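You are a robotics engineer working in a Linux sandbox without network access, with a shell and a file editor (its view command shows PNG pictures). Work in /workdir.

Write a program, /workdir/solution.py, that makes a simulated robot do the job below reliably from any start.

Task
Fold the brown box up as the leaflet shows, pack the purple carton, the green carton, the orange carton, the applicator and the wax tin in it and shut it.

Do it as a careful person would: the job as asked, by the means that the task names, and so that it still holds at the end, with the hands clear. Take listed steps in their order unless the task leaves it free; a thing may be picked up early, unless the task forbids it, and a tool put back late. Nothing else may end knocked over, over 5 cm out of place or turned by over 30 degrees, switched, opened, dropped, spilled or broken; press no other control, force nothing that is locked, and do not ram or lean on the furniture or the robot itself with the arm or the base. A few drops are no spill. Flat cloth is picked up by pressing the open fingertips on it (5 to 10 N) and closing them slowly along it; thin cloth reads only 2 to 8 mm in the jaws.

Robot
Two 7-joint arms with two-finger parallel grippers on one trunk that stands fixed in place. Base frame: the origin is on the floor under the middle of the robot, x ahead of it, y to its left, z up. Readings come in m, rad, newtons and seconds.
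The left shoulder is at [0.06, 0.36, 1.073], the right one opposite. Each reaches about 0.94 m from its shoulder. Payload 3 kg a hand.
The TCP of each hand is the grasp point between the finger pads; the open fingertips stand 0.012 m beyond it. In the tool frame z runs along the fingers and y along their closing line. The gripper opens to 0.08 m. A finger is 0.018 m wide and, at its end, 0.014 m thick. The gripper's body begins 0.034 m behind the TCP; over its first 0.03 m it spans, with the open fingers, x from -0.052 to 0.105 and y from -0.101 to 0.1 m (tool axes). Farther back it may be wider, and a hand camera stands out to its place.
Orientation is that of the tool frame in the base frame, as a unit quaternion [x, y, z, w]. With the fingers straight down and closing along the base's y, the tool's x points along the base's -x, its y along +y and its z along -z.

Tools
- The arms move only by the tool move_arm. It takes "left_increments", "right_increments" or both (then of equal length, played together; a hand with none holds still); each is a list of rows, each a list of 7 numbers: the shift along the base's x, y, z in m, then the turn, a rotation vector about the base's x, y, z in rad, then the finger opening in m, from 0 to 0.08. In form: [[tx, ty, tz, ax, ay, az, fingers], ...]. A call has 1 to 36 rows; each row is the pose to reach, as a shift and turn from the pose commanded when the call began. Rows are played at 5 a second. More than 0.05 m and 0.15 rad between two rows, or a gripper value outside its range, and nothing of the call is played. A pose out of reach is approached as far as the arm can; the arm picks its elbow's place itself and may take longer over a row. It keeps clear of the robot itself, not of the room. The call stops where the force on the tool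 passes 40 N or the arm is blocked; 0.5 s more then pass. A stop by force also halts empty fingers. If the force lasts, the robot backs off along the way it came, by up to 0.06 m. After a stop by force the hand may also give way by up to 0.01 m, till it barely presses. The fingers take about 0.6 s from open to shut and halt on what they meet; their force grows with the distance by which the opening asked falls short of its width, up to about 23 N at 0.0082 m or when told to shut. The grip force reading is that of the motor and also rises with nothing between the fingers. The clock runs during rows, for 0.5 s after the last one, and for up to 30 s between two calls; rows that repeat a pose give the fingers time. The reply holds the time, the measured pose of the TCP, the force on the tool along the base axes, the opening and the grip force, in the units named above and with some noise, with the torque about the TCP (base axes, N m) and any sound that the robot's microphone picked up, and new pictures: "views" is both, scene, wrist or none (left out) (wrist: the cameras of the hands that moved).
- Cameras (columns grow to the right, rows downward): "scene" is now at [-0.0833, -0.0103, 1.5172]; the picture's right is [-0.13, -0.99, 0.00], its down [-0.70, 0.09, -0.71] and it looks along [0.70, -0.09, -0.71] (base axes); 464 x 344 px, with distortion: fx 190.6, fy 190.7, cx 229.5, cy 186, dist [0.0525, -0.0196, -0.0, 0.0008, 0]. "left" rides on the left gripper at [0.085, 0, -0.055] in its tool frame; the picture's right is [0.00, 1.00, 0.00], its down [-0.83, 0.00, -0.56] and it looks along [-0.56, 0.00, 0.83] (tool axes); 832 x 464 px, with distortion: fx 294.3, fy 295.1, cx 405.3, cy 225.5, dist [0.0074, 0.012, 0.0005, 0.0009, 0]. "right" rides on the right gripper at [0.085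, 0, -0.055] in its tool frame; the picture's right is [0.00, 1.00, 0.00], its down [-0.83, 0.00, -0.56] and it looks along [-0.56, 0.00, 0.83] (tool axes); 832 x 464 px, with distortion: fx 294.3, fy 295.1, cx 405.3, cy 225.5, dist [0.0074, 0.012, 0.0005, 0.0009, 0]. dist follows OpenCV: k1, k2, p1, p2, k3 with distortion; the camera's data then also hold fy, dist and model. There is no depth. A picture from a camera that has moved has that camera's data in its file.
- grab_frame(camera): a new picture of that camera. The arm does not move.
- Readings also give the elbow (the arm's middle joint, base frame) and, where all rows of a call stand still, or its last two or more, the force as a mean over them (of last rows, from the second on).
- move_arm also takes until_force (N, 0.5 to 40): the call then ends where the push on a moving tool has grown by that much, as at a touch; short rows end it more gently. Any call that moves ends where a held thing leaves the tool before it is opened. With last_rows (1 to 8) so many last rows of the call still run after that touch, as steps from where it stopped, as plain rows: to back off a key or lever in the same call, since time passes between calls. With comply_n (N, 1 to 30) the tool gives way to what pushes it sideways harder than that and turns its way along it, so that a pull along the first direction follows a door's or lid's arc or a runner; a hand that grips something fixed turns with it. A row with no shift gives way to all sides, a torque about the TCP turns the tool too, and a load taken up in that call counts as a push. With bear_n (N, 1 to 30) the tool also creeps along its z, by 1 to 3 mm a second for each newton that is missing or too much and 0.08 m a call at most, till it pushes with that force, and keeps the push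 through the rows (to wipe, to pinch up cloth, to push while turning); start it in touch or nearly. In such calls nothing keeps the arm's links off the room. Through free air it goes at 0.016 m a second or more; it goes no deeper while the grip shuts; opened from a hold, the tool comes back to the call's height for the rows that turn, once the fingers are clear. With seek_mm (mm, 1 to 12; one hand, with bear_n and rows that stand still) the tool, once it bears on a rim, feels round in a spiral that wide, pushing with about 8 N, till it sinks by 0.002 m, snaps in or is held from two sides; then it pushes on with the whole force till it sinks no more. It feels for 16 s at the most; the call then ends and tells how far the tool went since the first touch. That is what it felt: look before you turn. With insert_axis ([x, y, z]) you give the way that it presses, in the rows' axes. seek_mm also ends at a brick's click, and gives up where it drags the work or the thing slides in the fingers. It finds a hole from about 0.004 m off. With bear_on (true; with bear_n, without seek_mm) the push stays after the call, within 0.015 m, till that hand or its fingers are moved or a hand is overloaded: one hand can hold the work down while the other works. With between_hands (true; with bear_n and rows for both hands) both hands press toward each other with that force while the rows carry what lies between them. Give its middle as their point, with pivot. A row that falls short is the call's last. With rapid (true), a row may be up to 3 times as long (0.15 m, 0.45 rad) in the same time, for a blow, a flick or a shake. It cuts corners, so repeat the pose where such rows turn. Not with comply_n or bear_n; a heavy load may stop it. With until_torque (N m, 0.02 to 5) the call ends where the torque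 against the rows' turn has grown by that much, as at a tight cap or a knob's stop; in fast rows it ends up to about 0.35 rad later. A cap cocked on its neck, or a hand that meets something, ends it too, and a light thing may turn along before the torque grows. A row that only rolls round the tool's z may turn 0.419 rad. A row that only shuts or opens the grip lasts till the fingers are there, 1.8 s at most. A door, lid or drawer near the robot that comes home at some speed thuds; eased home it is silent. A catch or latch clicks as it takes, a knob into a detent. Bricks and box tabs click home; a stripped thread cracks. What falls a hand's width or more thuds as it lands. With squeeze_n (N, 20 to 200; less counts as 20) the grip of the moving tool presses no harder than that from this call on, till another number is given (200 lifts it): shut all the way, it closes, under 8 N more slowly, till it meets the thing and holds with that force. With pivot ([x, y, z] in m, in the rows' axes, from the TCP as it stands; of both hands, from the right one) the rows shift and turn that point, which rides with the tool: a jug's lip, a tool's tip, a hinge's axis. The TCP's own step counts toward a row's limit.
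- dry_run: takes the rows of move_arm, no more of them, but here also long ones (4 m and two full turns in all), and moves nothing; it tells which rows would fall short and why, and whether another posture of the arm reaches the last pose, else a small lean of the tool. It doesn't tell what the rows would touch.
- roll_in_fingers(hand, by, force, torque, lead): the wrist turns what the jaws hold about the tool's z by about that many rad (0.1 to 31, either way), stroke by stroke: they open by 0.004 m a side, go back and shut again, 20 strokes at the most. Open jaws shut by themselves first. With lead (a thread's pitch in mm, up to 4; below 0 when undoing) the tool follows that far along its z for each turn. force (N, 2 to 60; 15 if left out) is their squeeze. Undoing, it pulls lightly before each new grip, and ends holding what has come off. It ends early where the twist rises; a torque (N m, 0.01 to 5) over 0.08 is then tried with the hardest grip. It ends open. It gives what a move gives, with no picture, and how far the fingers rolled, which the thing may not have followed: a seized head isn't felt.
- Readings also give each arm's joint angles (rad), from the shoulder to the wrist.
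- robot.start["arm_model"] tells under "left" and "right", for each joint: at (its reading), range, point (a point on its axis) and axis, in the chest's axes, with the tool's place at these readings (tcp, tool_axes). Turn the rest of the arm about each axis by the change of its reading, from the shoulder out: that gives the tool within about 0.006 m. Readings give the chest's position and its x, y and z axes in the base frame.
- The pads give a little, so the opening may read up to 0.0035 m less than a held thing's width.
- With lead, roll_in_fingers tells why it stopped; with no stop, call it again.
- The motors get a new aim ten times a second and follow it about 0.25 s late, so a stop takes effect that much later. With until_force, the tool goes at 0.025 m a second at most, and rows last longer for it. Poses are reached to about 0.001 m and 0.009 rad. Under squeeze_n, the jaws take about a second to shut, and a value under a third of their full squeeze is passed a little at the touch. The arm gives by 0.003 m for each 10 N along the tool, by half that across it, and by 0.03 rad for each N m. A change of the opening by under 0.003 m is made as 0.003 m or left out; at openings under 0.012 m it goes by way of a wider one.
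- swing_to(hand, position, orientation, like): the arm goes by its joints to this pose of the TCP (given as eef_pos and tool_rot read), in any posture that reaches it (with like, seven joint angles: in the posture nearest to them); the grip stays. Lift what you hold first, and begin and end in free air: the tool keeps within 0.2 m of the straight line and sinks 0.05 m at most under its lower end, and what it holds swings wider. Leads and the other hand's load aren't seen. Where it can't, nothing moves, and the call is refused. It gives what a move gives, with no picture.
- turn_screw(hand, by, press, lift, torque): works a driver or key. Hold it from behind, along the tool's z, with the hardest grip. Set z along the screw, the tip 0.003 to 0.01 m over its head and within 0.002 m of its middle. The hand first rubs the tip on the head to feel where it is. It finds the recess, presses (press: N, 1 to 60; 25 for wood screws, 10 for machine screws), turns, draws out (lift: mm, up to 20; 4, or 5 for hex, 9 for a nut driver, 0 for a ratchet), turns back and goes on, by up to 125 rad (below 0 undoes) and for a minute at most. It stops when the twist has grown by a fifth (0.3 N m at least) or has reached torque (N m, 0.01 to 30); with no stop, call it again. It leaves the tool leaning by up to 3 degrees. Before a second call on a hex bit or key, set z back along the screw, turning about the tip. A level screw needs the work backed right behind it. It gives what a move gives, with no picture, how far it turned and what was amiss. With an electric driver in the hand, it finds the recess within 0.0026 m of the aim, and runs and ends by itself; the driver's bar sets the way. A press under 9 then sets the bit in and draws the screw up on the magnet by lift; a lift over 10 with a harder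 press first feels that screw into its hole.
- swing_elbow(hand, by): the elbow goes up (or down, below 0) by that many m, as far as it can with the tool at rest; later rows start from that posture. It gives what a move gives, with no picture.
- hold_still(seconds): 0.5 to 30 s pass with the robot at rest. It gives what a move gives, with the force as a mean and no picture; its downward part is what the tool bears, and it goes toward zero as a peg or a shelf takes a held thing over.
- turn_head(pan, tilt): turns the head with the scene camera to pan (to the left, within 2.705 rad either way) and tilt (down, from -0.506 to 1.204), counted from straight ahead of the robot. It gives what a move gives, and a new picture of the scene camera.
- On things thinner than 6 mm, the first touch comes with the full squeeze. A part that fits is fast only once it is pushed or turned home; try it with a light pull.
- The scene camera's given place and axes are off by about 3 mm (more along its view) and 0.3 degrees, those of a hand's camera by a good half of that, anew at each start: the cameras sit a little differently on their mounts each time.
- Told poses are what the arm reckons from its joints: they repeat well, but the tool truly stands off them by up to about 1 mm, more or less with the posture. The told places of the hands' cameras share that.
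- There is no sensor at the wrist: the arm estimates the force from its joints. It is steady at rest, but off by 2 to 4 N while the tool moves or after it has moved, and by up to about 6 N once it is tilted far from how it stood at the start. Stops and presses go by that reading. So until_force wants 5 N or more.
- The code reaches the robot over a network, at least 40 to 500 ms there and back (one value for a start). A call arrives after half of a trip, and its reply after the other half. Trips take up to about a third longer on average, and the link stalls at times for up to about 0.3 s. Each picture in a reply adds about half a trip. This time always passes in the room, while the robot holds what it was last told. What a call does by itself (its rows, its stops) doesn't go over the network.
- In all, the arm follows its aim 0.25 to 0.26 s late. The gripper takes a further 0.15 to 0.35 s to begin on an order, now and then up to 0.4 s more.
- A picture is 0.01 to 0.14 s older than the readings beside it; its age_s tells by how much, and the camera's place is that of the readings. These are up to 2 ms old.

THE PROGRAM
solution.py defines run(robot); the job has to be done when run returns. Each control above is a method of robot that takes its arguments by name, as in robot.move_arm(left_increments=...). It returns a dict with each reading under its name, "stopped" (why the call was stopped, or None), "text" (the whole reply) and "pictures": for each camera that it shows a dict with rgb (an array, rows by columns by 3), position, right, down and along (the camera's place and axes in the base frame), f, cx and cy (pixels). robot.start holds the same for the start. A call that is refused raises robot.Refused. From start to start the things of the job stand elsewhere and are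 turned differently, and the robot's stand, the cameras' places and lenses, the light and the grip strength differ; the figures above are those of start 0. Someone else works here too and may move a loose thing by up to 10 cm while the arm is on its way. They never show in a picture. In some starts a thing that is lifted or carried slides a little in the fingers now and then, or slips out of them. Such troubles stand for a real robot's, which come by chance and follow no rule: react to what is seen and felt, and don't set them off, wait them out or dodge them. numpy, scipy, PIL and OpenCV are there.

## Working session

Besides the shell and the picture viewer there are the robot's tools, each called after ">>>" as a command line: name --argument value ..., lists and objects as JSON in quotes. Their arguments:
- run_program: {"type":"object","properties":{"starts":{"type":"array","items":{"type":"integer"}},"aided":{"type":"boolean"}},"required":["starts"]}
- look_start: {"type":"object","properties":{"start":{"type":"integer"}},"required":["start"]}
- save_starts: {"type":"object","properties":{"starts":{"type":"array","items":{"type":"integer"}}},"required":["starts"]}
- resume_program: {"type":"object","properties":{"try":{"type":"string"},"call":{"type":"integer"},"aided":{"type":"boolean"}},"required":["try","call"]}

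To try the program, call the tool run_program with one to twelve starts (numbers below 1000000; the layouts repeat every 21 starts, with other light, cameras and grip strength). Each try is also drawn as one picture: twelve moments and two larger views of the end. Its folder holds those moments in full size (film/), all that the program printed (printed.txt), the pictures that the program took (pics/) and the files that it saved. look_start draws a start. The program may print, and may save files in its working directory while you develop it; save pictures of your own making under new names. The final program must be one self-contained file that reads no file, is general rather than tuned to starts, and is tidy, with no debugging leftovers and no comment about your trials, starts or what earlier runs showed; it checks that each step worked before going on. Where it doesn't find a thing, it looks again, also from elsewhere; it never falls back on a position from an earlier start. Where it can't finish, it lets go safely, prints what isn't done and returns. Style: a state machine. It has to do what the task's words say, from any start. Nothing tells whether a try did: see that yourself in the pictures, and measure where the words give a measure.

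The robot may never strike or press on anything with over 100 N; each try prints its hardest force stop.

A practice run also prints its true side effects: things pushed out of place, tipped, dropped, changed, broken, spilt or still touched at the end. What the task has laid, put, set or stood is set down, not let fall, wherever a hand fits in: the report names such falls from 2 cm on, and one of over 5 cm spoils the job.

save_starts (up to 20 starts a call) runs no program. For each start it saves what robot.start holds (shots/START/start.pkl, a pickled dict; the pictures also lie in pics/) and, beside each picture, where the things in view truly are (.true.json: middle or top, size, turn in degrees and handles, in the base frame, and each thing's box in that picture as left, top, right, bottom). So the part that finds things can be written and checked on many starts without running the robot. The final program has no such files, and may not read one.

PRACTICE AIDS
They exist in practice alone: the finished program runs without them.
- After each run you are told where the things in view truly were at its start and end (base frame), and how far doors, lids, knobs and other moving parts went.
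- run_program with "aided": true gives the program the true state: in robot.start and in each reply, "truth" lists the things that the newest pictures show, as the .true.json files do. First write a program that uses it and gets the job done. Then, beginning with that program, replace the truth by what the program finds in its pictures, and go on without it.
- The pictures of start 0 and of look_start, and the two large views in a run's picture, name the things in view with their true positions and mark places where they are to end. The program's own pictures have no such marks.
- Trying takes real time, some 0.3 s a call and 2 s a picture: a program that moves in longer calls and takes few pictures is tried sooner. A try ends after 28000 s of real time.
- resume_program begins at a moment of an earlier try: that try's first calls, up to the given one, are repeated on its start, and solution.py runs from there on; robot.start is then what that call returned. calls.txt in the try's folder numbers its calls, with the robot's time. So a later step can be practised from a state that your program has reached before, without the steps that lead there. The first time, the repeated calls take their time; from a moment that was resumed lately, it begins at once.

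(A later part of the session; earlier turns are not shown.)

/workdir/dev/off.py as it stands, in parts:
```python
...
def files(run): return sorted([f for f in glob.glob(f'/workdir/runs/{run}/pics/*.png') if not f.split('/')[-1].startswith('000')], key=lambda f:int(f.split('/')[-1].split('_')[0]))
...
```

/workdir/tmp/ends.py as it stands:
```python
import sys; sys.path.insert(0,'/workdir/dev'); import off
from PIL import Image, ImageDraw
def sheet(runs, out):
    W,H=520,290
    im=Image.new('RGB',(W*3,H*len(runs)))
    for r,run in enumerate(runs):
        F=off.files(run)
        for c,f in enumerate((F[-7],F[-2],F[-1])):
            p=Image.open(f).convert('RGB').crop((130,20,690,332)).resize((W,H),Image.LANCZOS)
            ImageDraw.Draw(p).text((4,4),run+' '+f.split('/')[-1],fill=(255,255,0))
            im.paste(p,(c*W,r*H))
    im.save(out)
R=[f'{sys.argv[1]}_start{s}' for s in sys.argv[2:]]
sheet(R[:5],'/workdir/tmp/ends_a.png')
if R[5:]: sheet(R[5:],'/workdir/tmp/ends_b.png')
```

View /workdir/tmp/ends_a.png

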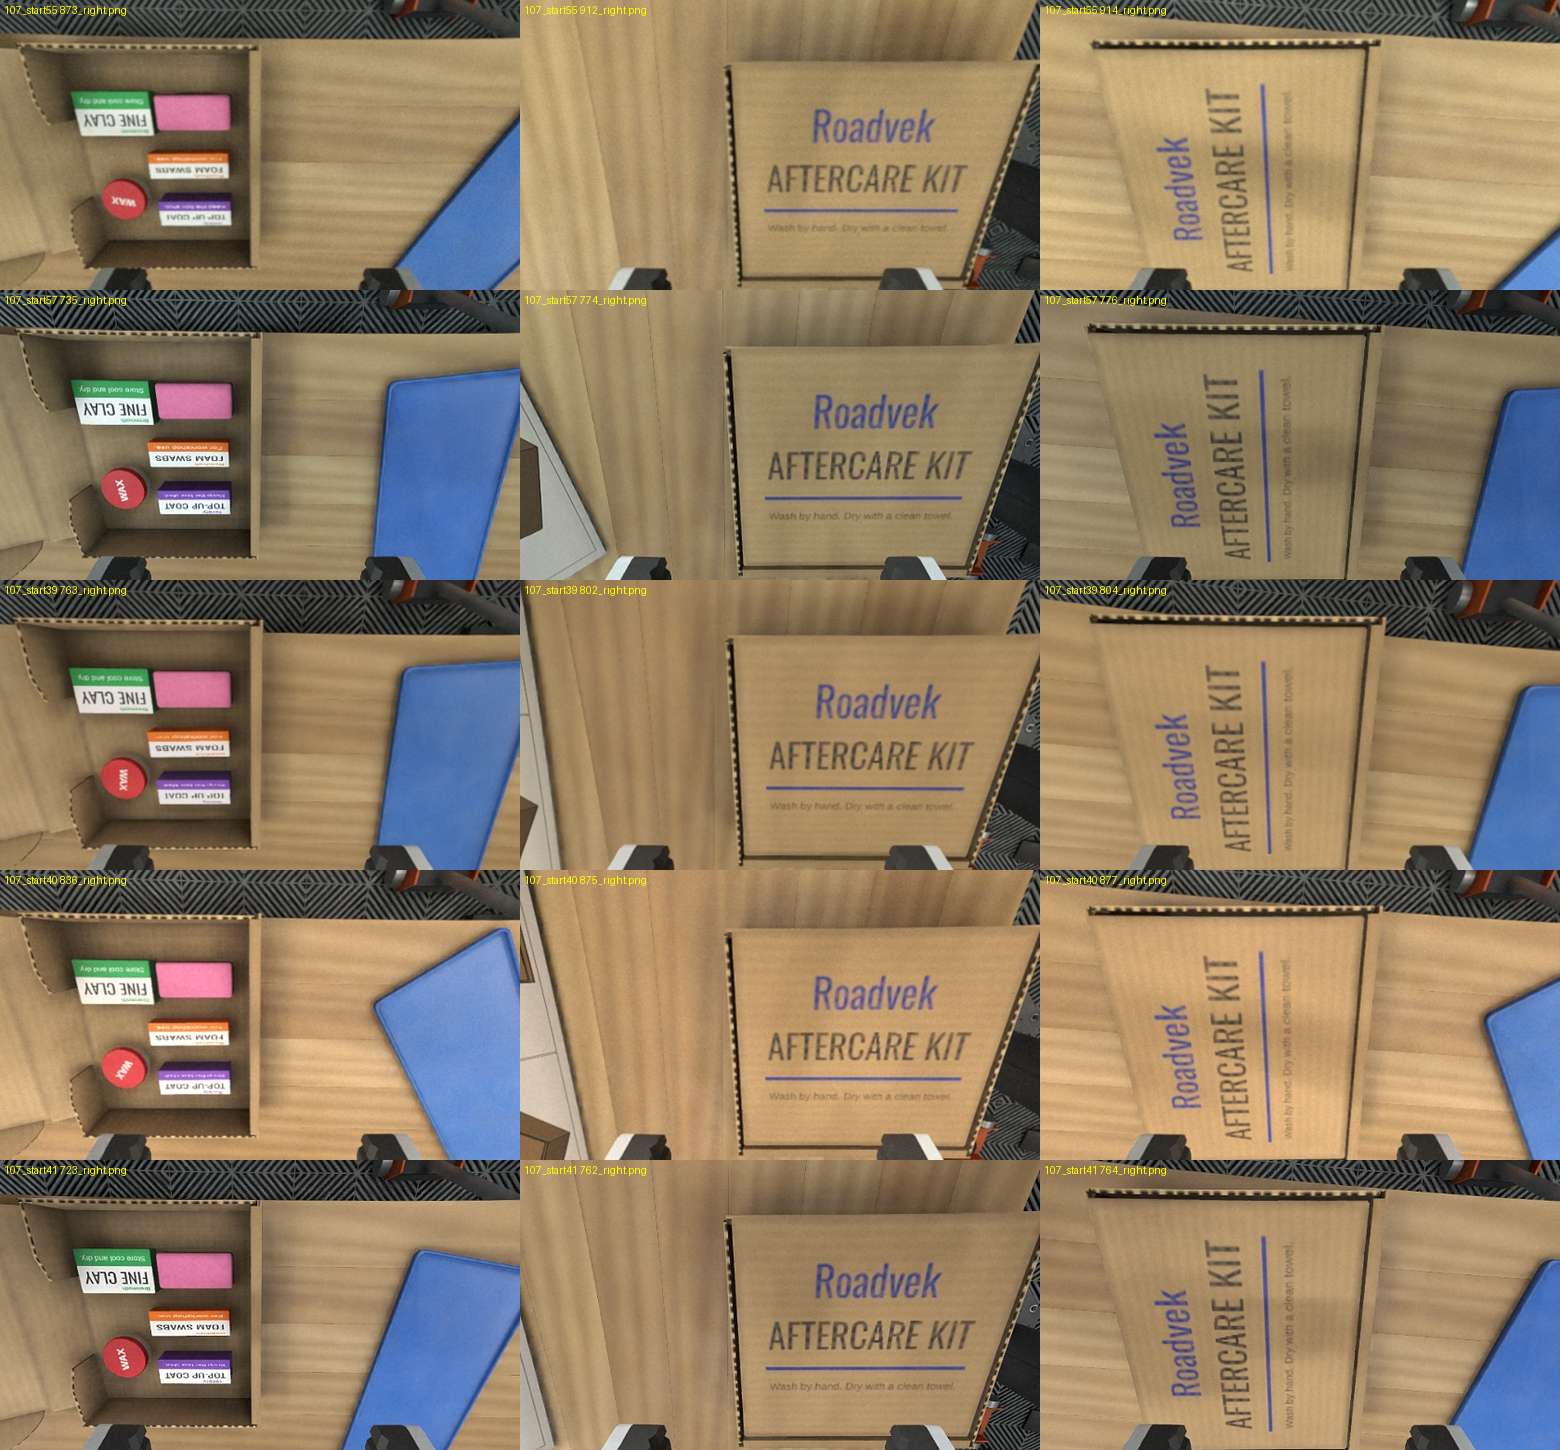

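View /workdir/tmp/ends_b.png

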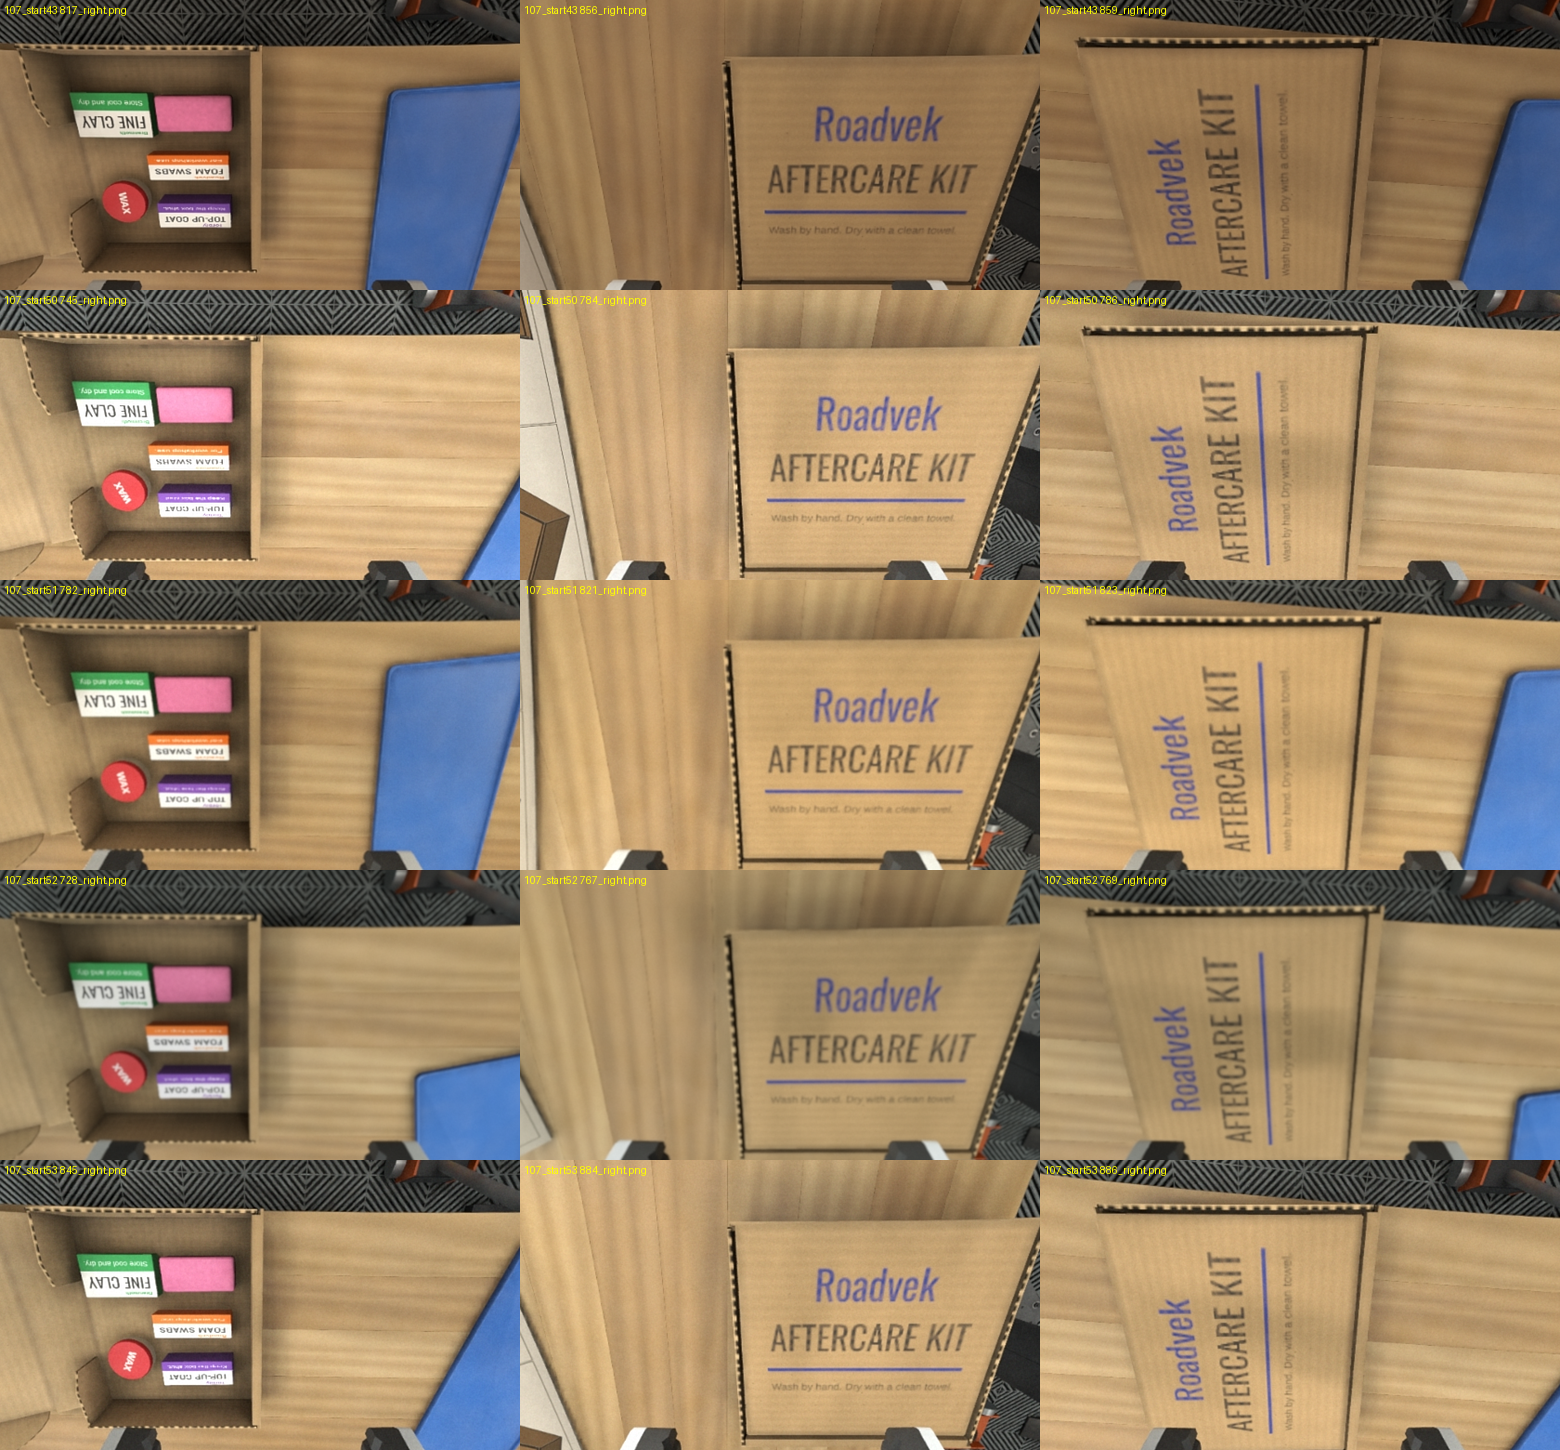

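```bash
cd /workdir; ls runs | sed 's/.*start//' | sort -un | tr '\n' ' '; ls shots | sort -n | tr '\n' ' '
```

```text
0 1 2 3 4 5 6 7 8 9 10 11 12 13 14 15 16 17 18 19 20 21 22 23 24 25 26 27 28 29 30 31 32 33 34 35 36 37 38 39 40 41 42 43 44 45 46 47 48 49 50 51 52 53 55 57 63 66 70 84 0 1 2 3 4 5 6 7 8 9 10 11 12 13 14 15 16 17 18 19 
```

>>> run_program --starts '[105,65,87,67,68,69,91,54,56,58,59]' --aided false

```text
start 105: the program ran to its end; ended at 2384 s after 833 calls; force stops 2, the hardest at 40 N; side effects: none; picture: runs/108_start105/film.png
truly, at the start (base frame, m): brown box middle [0.702, -0.223, 0.741], turned 176.0 degrees; purple carton middle [0.873, 0.088, 0.757], turned 68.0 degrees; brown box inside top [0.702, -0.224, 0.743], turned 176.0 degrees; green carton middle [0.813, 0.113, 0.753], turned 68.0 degrees; orange carton middle [0.753, 0.137, 0.754], turned 68.0 degrees; applicator middle [0.699, 0.16, 0.755], turned 68.0 degrees; wax tin middle [0.639, 0.184, 0.754], turned 68.0 degrees; brown box right side middle [0.574, -0.214, 0.741], turned to 0.0 degrees (shut 90.0, open 0.0); brown box right back ear middle [0.566, -0.331, 0.741], turned to 0.0 degrees (shut 90.0, open 0.0); brown box right front ear middle [0.583, -0.096, 0.741], turned to -0.0 degrees (shut 90.0, open 0.0); brown box back wall middle [0.694, -0.341, 0.741], turned to -0.0 degrees (shut 90.0, open 0.0); brown box right lid wing middle [0.568, -0.448, 0.741], turned to 0.0 degrees (shut 90.0, open 0.0); blue goods tray middle [0.757, 0.136, 0.744], turned 68.0 degrees; brown box front wall middle [0.711, -0.105, 0.741], turned to -0.0 degrees (shut 90.0, open 0.0); brown box wall top middle [0.713, -0.075, 0.741], turned to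 -0.0 degrees (shut 90.0, open 0.0); brown box lid middle [0.686, -0.453, 0.741], turned to 0.0 degrees (shut 90.0, open 0.0)
truly, at the end (base frame, m): purple carton middle [0.693, -0.157, 0.756], turned -86.0 degrees; teal towel middle [0.698, -0.77, 0.759], its own corners [[0.714, -0.763, 0.741], [0.76, -0.85, 0.741], [0.714, -0.802, 0.791], [0.6, -0.674, 0.741]], 29% lying open; brown box back wall middle [0.648, -0.277, 0.768], turned to 90.5 degrees (shut 90.0, open 0.0)
truly, parts that move: brown box right side turns from 90 (shut) to 0 (open) degrees: 0 at the start, 0 to 143.9 on the way, 89.4 at the end; brown box right back ear turns from 90 (shut) to 0 (open) degrees: 0 at the start, -21.2 to 153.5 on the way, 90 at the end; brown box right front ear turns from 90 (shut) to 0 (open) degrees: -0 at the start, -21.2 to 140.8 on the way, 89.6 at the end; brown box back wall turns from 90 (shut) to 0 (open) degrees: -0 at the start, -1.9 to 90.5 on the way, 90.5 at the end; brown box right lid wing turns from 90 (shut) to 0 (open) degrees: 0 at the start, 0 to 91.5 on the way, 88 at the end; brown box front wall turns from 90 (shut) to 0 (open) degrees: -0 at the start, -0.2 to 90.5 on the way, 89.5 at the end; brown box wall top turns from 90 (shut) to 0 (open) degrees: -0 at the start, -0.1 to 114.2 on the way, 90.6 at the end; brown box lid turns from 90 (shut) to 0 (open) degrees: 0 at the start, -0.2 to 91.5 on the way, 91.5 at the end

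start 65: the program ran to its end; ended at 2117 s after 735 calls; force stops 2, the hardest at 40 N; side effects: none; picture: runs/108_start65/film.png
truly, at the start (base frame, m): brown box middle [0.669, -0.187, 0.741], turned 168.0 degrees; purple carton middle [0.617, 0.2, 0.757], turned -107.0 degrees; brown box inside top [0.668, -0.189, 0.743], turned 168.0 degrees; green carton middle [0.679, 0.18, 0.753], turned -107.0 degrees; orange carton middle [0.74, 0.161, 0.754], turned -107.0 degrees; applicator middle [0.797, 0.144, 0.755], turned -107.0 degrees; wax tin middle [0.859, 0.124, 0.754], turned -107.0 degrees; brown box back wall middle [0.644, -0.303, 0.741], turned to -0.0 degrees (shut 90.0, open 0.0); brown box right back ear middle [0.519, -0.275, 0.741], turned to 0.0 degrees (shut 90.0, open 0.0); brown box right side middle [0.544, -0.16, 0.741], turned to -0.0 degrees (shut 90.0, open 0.0); brown box lid middle [0.621, -0.413, 0.741], turned to 0.0 degrees (shut 90.0, open 0.0); brown box right lid wing middle [0.505, -0.392, 0.741], turned to 0.0 degrees (shut 90.0, open 0.0); brown box left back ear middle [0.769, -0.329, 0.741], turned to 0.0 degrees (shut 90.0, open 0.0); brown box left side middle [0.794, -0.214, 0.741], turned to 0.0 degrees (shut 90.0, open 0.0); brown box front wall middle [0.694, -0.071, 0.741], turned to -0.0 degrees (shut 90.0, open 0.0); brown box right front ear middle [0.568, -0.045, 0.741], turned to -0.0 degrees (shut 90.0, open 0.0)
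truly, at the end (base frame, m): brown box middle [0.633, -0.183, 0.741], turned -175.0 degrees; wax tin middle [0.675, -0.23, 0.753], turned 168.0 degrees; teal towel middle [0.698, -0.67, 0.759], its own corners [[0.714, -0.663, 0.741], [0.76, -0.75, 0.741], [0.714, -0.702, 0.791], [0.598, -0.577, 0.741]], 29% lying open; brown box back wall middle [0.64, -0.274, 0.768], turned to 90.5 degrees (shut 90.0, open 0.0); blue goods tray middle [0.737, 0.162, 0.744], turned -107.0 degrees
truly, parts that move: brown box back wall turns from 90 (shut) to 0 (open) degrees: -0 at the start, -1.5 to 90.5 on the way, 90.5 at the end; brown box right back ear turns from 90 (shut) to 0 (open) degrees: 0 at the start, -15.8 to 150.1 on the way, 90 at the end; brown box right side turns from 90 (shut) to 0 (open) degrees: -0 at the start, -0 to 142 on the way, 89.4 at the end; brown box lid turns from 90 (shut) to 0 (open) degrees: 0 at the start, -0.8 to 90.8 on the way, 90.8 at the end; brown box right lid wing turns from 90 (shut) to 0 (open) degrees: 0 at the start, 0 to 96.2 on the way, 88 at the end; brown box left back ear turns from 90 (shut) to 0 (open) degrees: 0 at the start, -11.3 to 146.3 on the way, 90 at the end; brown box left side turns from 90 (shut) to 0 (open) degrees: 0 at the start, 0 to 141.3 on the way, 89.4 at the end; brown box front wall turns from 90 (shut) to 0 (open) degrees: -0 at the start, -0.2 to 90.5 on the way, 89.5 at the end

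start 87: the program ran to its end; ended at 2202 s after 867 calls; force stops 3, the hardest at 40 N; side effects: none; picture: runs/108_start87/film.png
truly, at the start (base frame, m): brown box middle [0.728, -0.317, 0.741], turned -173.0 degrees; purple carton middle [0.851, 0.165, 0.757], turned 130.0 degrees; brown box inside top [0.728, -0.319, 0.743], turned -173.0 degrees; green carton middle [0.801, 0.123, 0.753], turned 130.0 degrees; orange carton middle [0.753, 0.081, 0.754], turned 130.0 degrees; applicator middle [0.708, 0.043, 0.755], turned 130.0 degrees; wax tin middle [0.658, 0.001, 0.754], turned 130.0 degrees; brown box right side middle [0.601, -0.333, 0.741], turned to 0.0 degrees (shut 90.0, open 0.0); brown box right front ear middle [0.587, -0.216, 0.741], turned to -0.0 degrees (shut 90.0, open 0.0); brown box front wall middle [0.714, -0.2, 0.741], turned to -0.0 degrees (shut 90.0, open 0.0); brown box right back ear middle [0.615, -0.449, 0.741], turned to 0.0 degrees (shut 90.0, open 0.0); brown box wall top middle [0.71, -0.17, 0.741], turned to -0.0 degrees (shut 90.0, open 0.0); brown box inner wall middle [0.706, -0.141, 0.741], turned to -0.0 degrees (shut 90.0, open 0.0); brown box back wall middle [0.742, -0.435, 0.741], turned to -0.0 degrees (shut 90.0, open 0.0); blue goods tray middle [0.756, 0.084, 0.744], turned 130.0 degrees; brown box left side middle [0.855, -0.302, 0.741], turned to 0.0 degrees (shut 90.0, open 0.0)
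truly, at the end (base frame, m): brown box middle [0.68, -0.275, 0.741], turned -175.0 degrees; applicator middle [0.628, -0.247, 0.754], turned 95.0 degrees; wax tin middle [0.726, -0.323, 0.753], turned 150.0 degrees; brown box back wall middle [0.688, -0.366, 0.768], turned to 90.5 degrees (shut 90.0, open 0.0); teal towel middle [0.748, -0.77, 0.759], its own corners [[0.764, -0.762, 0.741], [0.81, -0.849, 0.741], [0.764, -0.801, 0.79], [0.642, -0.699, 0.741]], 28% lying open; brown box right lid wing middle [0.583, -0.285, 0.772], turned to 88.0 degrees (shut 90.0, open 0.0); brown box right side middle [0.578, -0.284, 0.768], turned to 89.4 degrees (shut 90.0, open 0.0); brown box lid middle [0.68, -0.28, 0.793], turned to 90.7 degrees (shut 90.0, open 0.0)
truly, parts that move: brown box right side turns from 90 (shut) to 0 (open) degrees: 0 at the start, 0 to 141.7 on the way, 89.4 at the end; brown box right front ear turns from 90 (shut) to 0 (open) degrees: -0 at the start, -14.6 to 131.7 on the way, 89.6 at the end; brown box front wall turns from 90 (shut) to 0 (open) degrees: -0 at the start, -0.2 to 90.5 on the way, 89.5 at the end; brown box right back ear turns from 90 (shut) to 0 (open) degrees: 0 at the start, -14.5 to 149.4 on the way, 90 at the end; brown box wall top turns from 90 (shut) to 0 (open) degrees: -0 at the start, -0.1 to 108.7 on the way, 90 at the end; brown box inner wall turns from 90 (shut) to 0 (open) degrees: -0 at the start, -1.4 to 109.8 on the way, 89.3 at the end; brown box back wall turns from 90 (shut) to 0 (open) degrees: -0 at the start, -1.3 to 90.5 on the way, 90.5 at the end; brown box left side turns from 90 (shut) to 0 (open) degrees: 0 at the start, 0 to 141 on the way, 89.3 at the end

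start 67: the program ran to its end; ended at 2081 s after 757 calls; force stops 2, the hardest at 40 N; side effects: none; picture: runs/108_start67/film.png
truly, at the start (base frame, m): brown box middle [0.723, -0.262, 0.741], turned -178.0 degrees; purple carton middle [0.633, 0.044, 0.757], turned -91.0 degrees; brown box inside top [0.723, -0.264, 0.743], turned -178.0 degrees; green carton middle [0.698, 0.044, 0.753], turned -91.0 degrees; orange carton middle [0.762, 0.043, 0.754], turned -91.0 degrees; applicator middle [0.821, 0.043, 0.755], turned -91.0 degrees; wax tin middle [0.886, 0.042, 0.754], turned -91.0 degrees; brown box right back ear middle [0.598, -0.383, 0.741], turned to 0.0 degrees (shut 90.0, open 0.0); brown box right side middle [0.595, -0.266, 0.741], turned to 0.0 degrees (shut 90.0, open 0.0); brown box right lid wing middle [0.611, -0.5, 0.741], turned to 0.0 degrees (shut 90.0, open 0.0); brown box back wall middle [0.726, -0.38, 0.741], turned to -0.0 degrees (shut 90.0, open 0.0); brown box right front ear middle [0.592, -0.148, 0.741], turned to -0.0 degrees (shut 90.0, open 0.0); brown box lid middle [0.729, -0.493, 0.741], turned to 0.0 degrees (shut 90.0, open 0.0); blue goods tray middle [0.758, 0.043, 0.744], turned -91.0 degrees; brown box front wall middle [0.72, -0.144, 0.741], turned to -0.0 degrees (shut 90.0, open 0.0); brown box wall top middle [0.719, -0.114, 0.741], turned to -0.0 degrees (shut 90.0, open 0.0)
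truly, at the end (base frame, m): brown box middle [0.677, -0.233, 0.741], turned -176.0 degrees; wax tin middle [0.721, -0.281, 0.753], turned -146.0 degrees; teal towel middle [0.748, -0.77, 0.759], its own corners [[0.764, -0.763, 0.741], [0.81, -0.85, 0.741], [0.764, -0.802, 0.791], [0.65, -0.674, 0.741]], 29% lying open; brown box back wall middle [0.684, -0.324, 0.768], turned to 90.5 degrees (shut 90.0, open 0.0); brown box right lid wing middle [0.58, -0.242, 0.772], turned to 88.0 degrees (shut 90.0, open 0.0); brown box right side middle [0.576, -0.241, 0.768], turned to 89.5 degrees (shut 90.0, open 0.0)
truly, parts that move: brown box right back ear turns from 90 (shut) to 0 (open) degrees: 0 at the start, -20.6 to 150.3 on the way, 90 at the end; brown box right side turns from 90 (shut) to 0 (open) degrees: 0 at the start, 0 to 143.7 on the way, 89.5 at the end; brown box right lid wing turns from 90 (shut) to 0 (open) degrees: 0 at the start, 0 to 100.1 on the way, 88 at the end; brown box back wall turns from 90 (shut) to 0 (open) degrees: -0 at the start, -1 to 90.5 on the way, 90.5 at the end; brown box right front ear turns from 90 (shut) to 0 (open) degrees: -0 at the start, -20.6 to 137.1 on the way, 89.6 at the end; brown box lid turns from 90 (shut) to 0 (open) degrees: 0 at the start, -0.8 to 90.7 on the way, 90.7 at the end; brown box front wall turns from 90 (shut) to 0 (open) degrees: -0 at the start, -0.7 to 90.5 on the way, 89.5 at the end; brown box wall top turns from 90 (shut) to 0 (open) degrees: -0 at the start, -0 to 117.4 on the way, 90.6 at the end

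start 68: the program ran to its end; ended at 2293 s after 802 calls; force stops 4, the hardest at 43 N; side effects: none; picture: runs/108_start68/film.png
truly, at the start (base frame, m): brown box middle [0.728, -0.324, 0.741], turned 170.0 degrees; purple carton middle [0.627, -0.011, 0.757], turned -76.0 degrees; brown box inside top [0.728, -0.326, 0.743], turned 170.0 degrees; green carton middle [0.69, 0.005, 0.753], turned -76.0 degrees; orange carton middle [0.752, 0.021, 0.754], turned -76.0 degrees; applicator middle [0.809, 0.035, 0.755], turned -76.0 degrees; wax tin middle [0.872, 0.051, 0.754], turned -76.0 degrees; brown box right side middle [0.602, -0.302, 0.741], turned to 0.0 degrees (shut 90.0, open 0.0); brown box right front ear middle [0.622, -0.187, 0.741], turned to -0.0 degrees (shut 90.0, open 0.0); brown box right back ear middle [0.582, -0.418, 0.741], turned to 0.0 degrees (shut 90.0, open 0.0); brown box front wall middle [0.748, -0.207, 0.741], turned to -0.0 degrees (shut 90.0, open 0.0); brown box back wall middle [0.708, -0.44, 0.741], turned to -0.0 degrees (shut 90.0, open 0.0); brown box right lid wing middle [0.573, -0.536, 0.741], turned to 0.0 degrees (shut 90.0, open 0.0); brown box wall top middle [0.753, -0.178, 0.741], turned to -0.0 degrees (shut 90.0, open 0.0); brown box inner wall middle [0.758, -0.149, 0.741], turned to -0.0 degrees (shut 90.0, open 0.0); blue goods tray middle [0.748, 0.02, 0.744], turned -76.0 degrees
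truly, at the end (base frame, m): wax tin middle [0.678, -0.344, 0.753], turned -132.0 degrees; brown box back wall middle [0.642, -0.386, 0.768], turned to 90.5 degrees (shut 90.0, open 0.0); teal towel middle [0.698, -0.77, 0.759], its own corners [[0.714, -0.762, 0.741], [0.76, -0.849, 0.741], [0.715, -0.801, 0.791], [0.592, -0.702, 0.741]], 28% lying open; brown box right lid wing middle [0.539, -0.304, 0.772], turned to 88.0 degrees (shut 90.0, open 0.0); brown box right side middle [0.535, -0.302, 0.768], turned to 89.6 degrees (shut 90.0, open 0.0); brown box lid middle [0.636, -0.3, 0.792], turned to 90.9 degrees (shut 90.0, open 0.0)
truly, parts that move: brown box right side turns from 90 (shut) to 0 (open) degrees: 0 at the start, 0 to 143.9 on the way, 89.6 at the end; brown box right front ear turns from 90 (shut) to 0 (open) degrees: -0 at the start, -21.3 to 135.7 on the way, 89.6 at the end; brown box right back ear turns from 90 (shut) to 0 (open) degrees: 0 at the start, -21.3 to 148.9 on the way, 90 at the end; brown box front wall turns from 90 (shut) to 0 (open) degrees: -0 at the start, -0.2 to 90.5 on the way, 89.5 at the end; brown box back wall turns from 90 (shut) to 0 (open) degrees: -0 at the start, -0.5 to 90.5 on the way, 90.5 at the end; brown box right lid wing turns from 90 (shut) to 0 (open) degrees: 0 at the start, 0 to 94.3 on the way, 88 at the end; brown box wall top turns from 90 (shut) to 0 (open) degrees: -0 at the start, -0.1 to 119.3 on the way, 91.1 at the end; brown box inner wall turns from 90 (shut) to 0 (open) degrees: -0 at the start, -2.7 to 109.4 on the way, 88.2 at the end

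start 69: the program ran to its end; ended at 1947 s after 663 calls; force stops 1, the hardest at 40 N; side effects: none; picture: runs/108_start69/film.png
truly, at the start (base frame, m): brown box middle [0.703, -0.117, 0.741], turned -164.0 degrees; purple carton middle [0.848, 0.216, 0.757], turned 107.0 degrees; brown box inside top [0.703, -0.118, 0.743], turned -164.0 degrees; green carton middle [0.786, 0.197, 0.753], turned 107.0 degrees; orange carton middle [0.724, 0.178, 0.754], turned 107.0 degrees; applicator middle [0.668, 0.161, 0.755], turned 107.0 degrees; wax tin middle [0.606, 0.142, 0.754], turned 107.0 degrees; brown box right back ear middle [0.612, -0.265, 0.741], turned to 0.0 degrees (shut 90.0, open 0.0); brown box right side middle [0.579, -0.152, 0.741], turned to 0.0 degrees (shut 90.0, open 0.0); brown box back wall middle [0.735, -0.23, 0.741], turned to -0.0 degrees (shut 90.0, open 0.0); brown box right lid wing middle [0.653, -0.375, 0.741], turned to 0.0 degrees (shut 90.0, open 0.0); brown box lid middle [0.766, -0.339, 0.741], turned to 0.0 degrees (shut 90.0, open 0.0); brown box right front ear middle [0.547, -0.039, 0.741], turned to -0.0 degrees (shut 90.0, open 0.0); brown box left back ear middle [0.858, -0.195, 0.741], turned to 0.0 degrees (shut 90.0, open 0.0); brown box front wall middle [0.67, -0.003, 0.741], turned to -0.0 degrees (shut 90.0, open 0.0); brown box lid flap middle [0.795, -0.444, 0.741], turned to 0.0 degrees (shut 90.0, open 0.0)
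truly, at the end (base frame, m): brown box middle [0.632, -0.186, 0.741], turned -177.0 degrees; wax tin middle [0.673, -0.234, 0.753], turned 118.0 degrees; teal towel middle [0.698, -0.671, 0.759], its own corners [[0.714, -0.663, 0.741], [0.76, -0.75, 0.741], [0.714, -0.702, 0.791], [0.594, -0.585, 0.741]], 29% lying open; blue goods tray middle [0.728, 0.179, 0.744], turned 107.0 degrees; brown box back wall middle [0.637, -0.278, 0.768], turned to 90.5 degrees (shut 90.0, open 0.0)
truly, parts that move: brown box right back ear turns from 90 (shut) to 0 (open) degrees: 0 at the start, -17.4 to 148.9 on the way, 90 at the end; brown box right side turns from 90 (shut) to 0 (open) degrees: 0 at the start, 0 to 142.5 on the way, 89.5 at the end; brown box back wall turns from 90 (shut) to 0 (open) degrees: -0 at the start, -1.6 to 90.5 on the way, 90.5 at the end; brown box right lid wing turns from 90 (shut) to 0 (open) degrees: 0 at the start, 0 to 98.3 on the way, 88 at the end; brown box lid turns from 90 (shut) to 0 (open) degrees: 0 at the start, -0.7 to 90.7 on the way, 90.7 at the end; brown box right front ear turns from 90 (shut) to 0 (open) degrees: -0 at the start, -17.4 to 141.8 on the way, 89.6 at the end; brown box left back ear turns from 90 (shut) to 0 (open) degrees: 0 at the start, -12.9 to 148.6 on the way, 90 at the end; brown box front wall turns from 90 (shut) to 0 (open) degrees: -0 at the start, -0.1 to 90.5 on the way, 89.5 at the end

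start 91: the program ran to its end; ended at 2211 s after 881 calls; force stops 3, the hardest at 40 N; side effects: none; picture: runs/108_start91/film.png
truly, at the start (base frame, m): brown box middle [0.719, -0.225, 0.741], turned -180.0 degrees; purple carton middle [0.861, 0.108, 0.757], turned 58.0 degrees; brown box inside top [0.719, -0.226, 0.743], turned -180.0 degrees; green carton middle [0.806, 0.143, 0.753], turned 58.0 degrees; orange carton middle [0.752, 0.177, 0.754], turned 58.0 degrees; applicator middle [0.702, 0.208, 0.755], turned 58.0 degrees; wax tin middle [0.647, 0.243, 0.754], turned 58.0 degrees; blue goods tray middle [0.755, 0.174, 0.744], turned 58.0 degrees; brown box right side middle [0.59, -0.225, 0.741], turned to 0.0 degrees (shut 90.0, open 0.0); brown box right front ear middle [0.591, -0.107, 0.741], turned to -0.0 degrees (shut 90.0, open 0.0); brown box front wall middle [0.719, -0.106, 0.741], turned to -0.0 degrees (shut 90.0, open 0.0); brown box right back ear middle [0.591, -0.342, 0.741], turned to 0.0 degrees (shut 90.0, open 0.0); brown box wall top middle [0.719, -0.077, 0.741], turned to -0.0 degrees (shut 90.0, open 0.0); brown box inner wall middle [0.719, -0.047, 0.741], turned to -0.0 degrees (shut 90.0, open 0.0); brown box back wall middle [0.719, -0.343, 0.741], turned to -0.0 degrees (shut 90.0, open 0.0); brown box left side middle [0.847, -0.225, 0.741], turned to 0.0 degrees (shut 90.0, open 0.0)
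truly, at the end (base frame, m): brown box middle [0.677, -0.187, 0.741], turned -176.0 degrees; wax tin middle [0.72, -0.235, 0.753], turned 78.0 degrees; teal towel middle [0.748, -0.72, 0.759], its own corners [[0.764, -0.713, 0.741], [0.81, -0.8, 0.741], [0.764, -0.752, 0.791], [0.65, -0.624, 0.741]], 29% lying open; blue goods tray middle [0.755, 0.174, 0.744], turned 58.0 degrees
truly, parts that move: brown box right side turns from 90 (shut) to 0 (open) degrees: 0 at the start, 0 to 142.7 on the way, 89.5 at the end; brown box right front ear turns from 90 (shut) to 0 (open) degrees: -0 at the start, -17.8 to 139.5 on the way, 89.6 at the end; brown box front wall turns from 90 (shut) to 0 (open) degrees: -0 at the start, -0.3 to 90.5 on the way, 89.5 at the end; brown box right back ear turns from 90 (shut) to 0 (open) degrees: 0 at the start, -17.8 to 151.3 on the way, 90 at the end; brown box wall top turns from 90 (shut) to 0 (open) degrees: -0 at the start, -0 to 132 on the way, 90.8 at the end; brown box inner wall turns from 90 (shut) to 0 (open) degrees: -0 at the start, -2.4 to 107.2 on the way, 88.4 at the end; brown box back wall turns from 90 (shut) to 0 (open) degrees: -0 at the start, -1.4 to 90.5 on the way, 90.5 at the end; brown box left side turns from 90 (shut) to 0 (open) degrees: 0 at the start, 0 to 141.7 on the way, 89.3 at the end

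start 54: the program ran to its end; ended at 2364 s after 875 calls; force stops 10, the hardest at 40 N; side effects: none; picture: runs/108_start54/film.png
truly, at the start (base frame, m): brown box middle [0.678, -0.055, 0.741], turned -178.0 degrees; purple carton middle [0.589, 0.243, 0.757], turned -92.0 degrees; brown box inside top [0.678, -0.057, 0.743], turned -178.0 degrees; green carton middle [0.653, 0.241, 0.753], turned -92.0 degrees; orange carton middle [0.717, 0.238, 0.754], turned -92.0 degrees; applicator middle [0.776, 0.236, 0.755], turned -92.0 degrees; wax tin middle [0.841, 0.233, 0.754], turned -92.0 degrees; brown box right side middle [0.55, -0.06, 0.741], turned to 0.0 degrees (shut 90.0, open 0.0); brown box right back ear middle [0.554, -0.177, 0.741], turned to 0.0 degrees (shut 90.0, open 0.0); brown box right front ear middle [0.546, 0.058, 0.741], turned to -0.0 degrees (shut 90.0, open 0.0); brown box back wall middle [0.682, -0.173, 0.741], turned to -0.0 degrees (shut 90.0, open 0.0); brown box front wall middle [0.674, 0.063, 0.741], turned to -0.0 degrees (shut 90.0, open 0.0); brown box right lid wing middle [0.568, -0.294, 0.741], turned to 0.0 degrees (shut 90.0, open 0.0); brown box wall top middle [0.673, 0.093, 0.741], turned to -0.0 degrees (shut 90.0, open 0.0); blue goods tray middle [0.713, 0.238, 0.744], turned -92.0 degrees; brown box inner wall middle [0.672, 0.122, 0.741], turned to -0.0 degrees (shut 90.0, open 0.0)
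truly, at the end (base frame, m): brown box middle [0.644, -0.172, 0.741], turned -176.0 degrees; wax tin middle [0.687, -0.221, 0.753], turned -73.0 degrees; teal towel middle [0.698, -0.62, 0.759], its own corners [[0.714, -0.612, 0.741], [0.76, -0.699, 0.741], [0.715, -0.652, 0.791], [0.596, -0.53, 0.741]], 29% lying open; blue goods tray middle [0.713, 0.238, 0.744], turned -92.0 degrees; brown box back wall middle [0.651, -0.263, 0.768], turned to 90.3 degrees (shut 90.0, open 0.0)
truly, parts that move: brown box right side turns from 90 (shut) to 0 (open) degrees: 0 at the start, 0 to 142.8 on the way, 89.4 at the end; brown box right back ear turns from 90 (shut) to 0 (open) degrees: 0 at the start, -18 to 149.3 on the way, 89.8 at the end; brown box right front ear turns from 90 (shut) to 0 (open) degrees: -0 at the start, -18 to 140.1 on the way, 89.6 at the end; brown box back wall turns from 90 (shut) to 0 (open) degrees: -0 at the start, -1.5 to 90.3 on the way, 90.3 at the end; brown box front wall turns from 90 (shut) to 0 (open) degrees: -0 at the start, -0.3 to 90.5 on the way, 89.5 at the end; brown box right lid wing turns from 90 (shut) to 0 (open) degrees: 0 at the start, 0 to 99.1 on the way, 88 at the end; brown box wall top turns from 90 (shut) to 0 (open) degrees: -0 at the start, -0.1 to 130.9 on the way, 90.8 at the end; brown box inner wall turns from 90 (shut) to 0 (open) degrees: -0 at the start, -3 to 110 on the way, 88.4 at the end

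start 56: the program ran to its end; ended at 2160 s after 799 calls; force stops 3, the hardest at 40 N; side effects: none; picture: runs/108_start56/film.png
truly, at the start (base frame, m): brown box middle [0.697, -0.247, 0.741], turned 157.0 degrees; purple carton middle [0.625, 0.119, 0.757], turned -85.0 degrees; brown box inside top [0.696, -0.249, 0.743], turned 157.0 degrees; green carton middle [0.69, 0.125, 0.753], turned -85.0 degrees; orange carton middle [0.754, 0.131, 0.754], turned -85.0 degrees; applicator middle [0.812, 0.137, 0.755], turned -85.0 degrees; wax tin middle [0.877, 0.143, 0.754], turned -85.0 degrees; brown box right side middle [0.578, -0.198, 0.741], turned to 0.0 degrees (shut 90.0, open 0.0); brown box right back ear middle [0.533, -0.307, 0.741], turned to 0.0 degrees (shut 90.0, open 0.0); brown box right front ear middle [0.624, -0.089, 0.741], turned to -0.0 degrees (shut 90.0, open 0.0); brown box back wall middle [0.651, -0.356, 0.741], turned to -0.0 degrees (shut 90.0, open 0.0); blue goods tray middle [0.75, 0.131, 0.744], turned -85.0 degrees; brown box right lid wing middle [0.498, -0.419, 0.741], turned to 0.0 degrees (shut 90.0, open 0.0); brown box front wall middle [0.742, -0.138, 0.741], turned to -0.0 degrees (shut 90.0, open 0.0); brown box wall top middle [0.754, -0.11, 0.741], turned to -0.0 degrees (shut 90.0, open 0.0); brown box inner wall middle [0.765, -0.083, 0.741], turned to -0.0 degrees (shut 90.0, open 0.0)
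truly, at the end (base frame, m): brown box middle [0.641, -0.186, 0.741], turned -176.0 degrees; wax tin middle [0.686, -0.234, 0.753], turned -171.0 degrees; teal towel middle [0.698, -0.72, 0.759], its own corners [[0.714, -0.713, 0.741], [0.76, -0.8, 0.741], [0.714, -0.752, 0.791], [0.6, -0.624, 0.741]], 29% lying open; brown box back wall middle [0.648, -0.278, 0.768], turned to 90.5 degrees (shut 90.0, open 0.0)
truly, parts that move: brown box right side turns from 90 (shut) to 0 (open) degrees: 0 at the start, 0 to 142.5 on the way, 89.3 at the end; brown box right back ear turns from 90 (shut) to 0 (open) degrees: 0 at the start, -17.2 to 147.8 on the way, 90.2 at the end; brown box right front ear turns from 90 (shut) to 0 (open) degrees: -0 at the start, -17.2 to 139.5 on the way, 89.6 at the end; brown box back wall turns from 90 (shut) to 0 (open) degrees: -0 at the start, -1 to 90.5 on the way, 90.5 at the end; brown box right lid wing turns from 90 (shut) to 0 (open) degrees: 0 at the start, 0 to 94 on the way, 88 at the end; brown box front wall turns from 90 (shut) to 0 (open) degrees: -0 at the start, -0.3 to 90.5 on the way, 89.5 at the end; brown box wall top turns from 90 (shut) to 0 (open) degrees: -0 at the start, -0.1 to 115.8 on the way, 90.4 at the end; brown box inner wall turns from 90 (shut) to 0 (open) degrees: -0 at the start, -2.9 to 113.5 on the way, 88.9 at the end

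start 58: the program ran to its end; ended at 2248 s after 859 calls; force stops 3, the hardest at 40 N; side effects: none; picture: runs/108_start58/film.png
truly, at the start (base frame, m): brown box middle [0.71, -0.213, 0.741], turned 158.0 degrees; purple carton middle [0.591, 0.09, 0.757], turned -82.0 degrees; brown box inside top [0.71, -0.214, 0.743], turned 158.0 degrees; green carton middle [0.655, 0.098, 0.753], turned -82.0 degrees; orange carton middle [0.719, 0.107, 0.754], turned -82.0 degrees; applicator middle [0.777, 0.115, 0.755], turned -82.0 degrees; wax tin middle [0.842, 0.123, 0.754], turned -82.0 degrees; blue goods tray middle [0.715, 0.106, 0.744], turned -82.0 degrees; brown box back wall middle [0.666, -0.323, 0.741], turned to -0.0 degrees (shut 90.0, open 0.0); brown box right back ear middle [0.548, -0.274, 0.741], turned to 0.0 degrees (shut 90.0, open 0.0); brown box right lid wing middle [0.514, -0.387, 0.741], turned to 0.0 degrees (shut 90.0, open 0.0); brown box lid middle [0.624, -0.427, 0.741], turned to 0.0 degrees (shut 90.0, open 0.0); brown box right side middle [0.591, -0.165, 0.741], turned to 0.0 degrees (shut 90.0, open 0.0); brown box left back ear middle [0.785, -0.37, 0.741], turned to 0.0 degrees (shut 90.0, open 0.0); brown box left lid wing middle [0.732, -0.475, 0.741], turned to 0.0 degrees (shut 90.0, open 0.0); brown box lid flap middle [0.584, -0.528, 0.741], turned to 0.0 degrees (shut 90.0, open 0.0)
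truly, at the end (base frame, m): brown box middle [0.636, -0.189, 0.741], turned -176.0 degrees; wax tin middle [0.679, -0.238, 0.753], turned 11.0 degrees; teal towel middle [0.698, -0.72, 0.759], its own corners [[0.714, -0.713, 0.741], [0.76, -0.8, 0.741], [0.714, -0.752, 0.791], [0.6, -0.624, 0.741]], 29% lying open; brown box back wall middle [0.642, -0.28, 0.768], turned to 90.5 degrees (shut 90.0, open 0.0)
truly, parts that move: brown box back wall turns from 90 (shut) to 0 (open) degrees: -0 at the start, -1.2 to 90.5 on the way, 90.5 at the end; brown box right back ear turns from 90 (shut) to 0 (open) degrees: 0 at the start, -17.8 to 147.4 on the way, 90 at the end; brown box right lid wing turns from 90 (shut) to 0 (open) degrees: 0 at the start, 0 to 102.9 on the way, 88 at the end; brown box lid turns from 90 (shut) to 0 (open) degrees: 0 at the start, -0.7 to 90.7 on the way, 90.7 at the end; brown box right side turns from 90 (shut) to 0 (open) degrees: 0 at the start, 0 to 142.7 on the way, 89.5 at the end; brown box left back ear turns from 90 (shut) to 0 (open) degrees: 0 at the start, -10.9 to 147.8 on the way, 90 at the end; brown box left lid wing turns from 90 (shut) to 0 (open) degrees: 0 at the start, -0.1 to 102.9 on the way, 88 at the end; brown box lid flap turns from 90 (shut) to 0 (open) degrees: 0 at the start, 0 to 172 on the way, 101.3 at the end

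start 59: the program ran to its end; ended at 2035 s after 768 calls; force stops 1, the hardest at 40 N; side effects: none; picture: runs/108_start59/film.png
truly, at the start (base frame, m): brown box middle [0.667, -0.159, 0.741], turned 168.0 degrees; purple carton middle [0.587, 0.13, 0.757], turned -92.0 degrees; brown box inside top [0.667, -0.16, 0.743], turned 168.0 degrees; green carton middle [0.652, 0.127, 0.753], turned -92.0 degrees; orange carton middle [0.716, 0.125, 0.754], turned -92.0 degrees; applicator middle [0.775, 0.122, 0.755], turned -92.0 degrees; wax tin middle [0.84, 0.12, 0.754], turned -92.0 degrees; brown box right back ear middle [0.517, -0.246, 0.741], turned to 0.0 degrees (shut 90.0, open 0.0); brown box back wall middle [0.642, -0.274, 0.741], turned to -0.0 degrees (shut 90.0, open 0.0); brown box right side middle [0.542, -0.131, 0.741], turned to -0.0 degrees (shut 90.0, open 0.0); brown box right lid wing middle [0.502, -0.363, 0.741], turned to 0.0 degrees (shut 90.0, open 0.0); brown box lid middle [0.618, -0.384, 0.741], turned to 0.0 degrees (shut 90.0, open 0.0); brown box left back ear middle [0.767, -0.301, 0.741], turned to 0.0 degrees (shut 90.0, open 0.0); brown box right front ear middle [0.568, -0.016, 0.741], turned to -0.0 degrees (shut 90.0, open 0.0); brown box left lid wing middle [0.732, -0.413, 0.741], turned to 0.0 degrees (shut 90.0, open 0.0); brown box lid flap middle [0.595, -0.49, 0.741], turned to 0.0 degrees (shut 90.0, open 0.0)
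truly, at the end (base frame, m): brown box middle [0.637, -0.186, 0.741], turned -176.0 degrees; wax tin middle [0.678, -0.234, 0.753], turned -5.0 degrees; teal towel middle [0.698, -0.72, 0.759], its own corners [[0.714, -0.713, 0.741], [0.76, -0.8, 0.741], [0.714, -0.752, 0.791], [0.6, -0.624, 0.741]], 29% lying open; brown box back wall middle [0.642, -0.278, 0.768], turned to 90.5 degrees (shut 90.0, open 0.0)
truly, parts that move: brown box right back ear turns from 90 (shut) to 0 (open) degrees: 0 at the start, -22 to 150.9 on the way, 90 at the end; brown box back wall turns from 90 (shut) to 0 (open) degrees: -0 at the start, -1.1 to 90.5 on the way, 90.5 at the end; brown box right side turns from 90 (shut) to 0 (open) degrees: -0 at the start, -0 to 144.2 on the way, 89.5 at the end; brown box right lid wing turns from 90 (shut) to 0 (open) degrees: 0 at the start, 0 to 100.8 on the way, 88 at the end; brown box lid turns from 90 (shut) to 0 (open) degrees: 0 at the start, -0.8 to 90.7 on the way, 90.7 at the end; brown box left back ear turns from 90 (shut) to 0 (open) degrees: 0 at the start, -13.5 to 145.5 on the way, 90 at the end; brown box right front ear turns from 90 (shut) to 0 (open) degrees: -0 at the start, -22 to 140.1 on the way, 89.6 at the end; brown box left lid wing turns from 90 (shut) to 0 (open) degrees: 0 at the start, -0.1 to 95.6 on the way, 88 at the end
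```

```bash
cd /workdir; cmp solution.py keep/final_v3.py && echo same; cat runs/108_start*/printed.txt | wc -c
cat > tmp/ends2.py <<'E'
import sys; sys.path.insert(0,'/workdir/dev'); import off
from PIL import Image, ImageDraw
runs=[f'108_start{s}' for s in (105,65,87,67,68,69,91,54,56,58,59)]
W,H=270,250
im=Image.new('RGB',(W*6,H*6))
for r,run in enumerate(runs):
    F=off.files(run)
    for c,(f,box) in enumerate(((F[-7],(130,30,460,335)),(F[-2],(330,30,700,372)),(F[-1],(170,30,520,354)))):
        p=Image.open(f).convert('RGB').crop(box).resize((W,H),Image.LANCZOS)
        ImageDraw.Draw(p).text((4,4),run[4:]+' '+f.split('/')[-1],fill=(255,255,0))
        im.paste(p,((c+3*(r%2))*W,(r//2)*H))
im.save('/workdir/tmp/ends_a.png')
E
python3 tmp/ends2.py
```

```text
same
0
```

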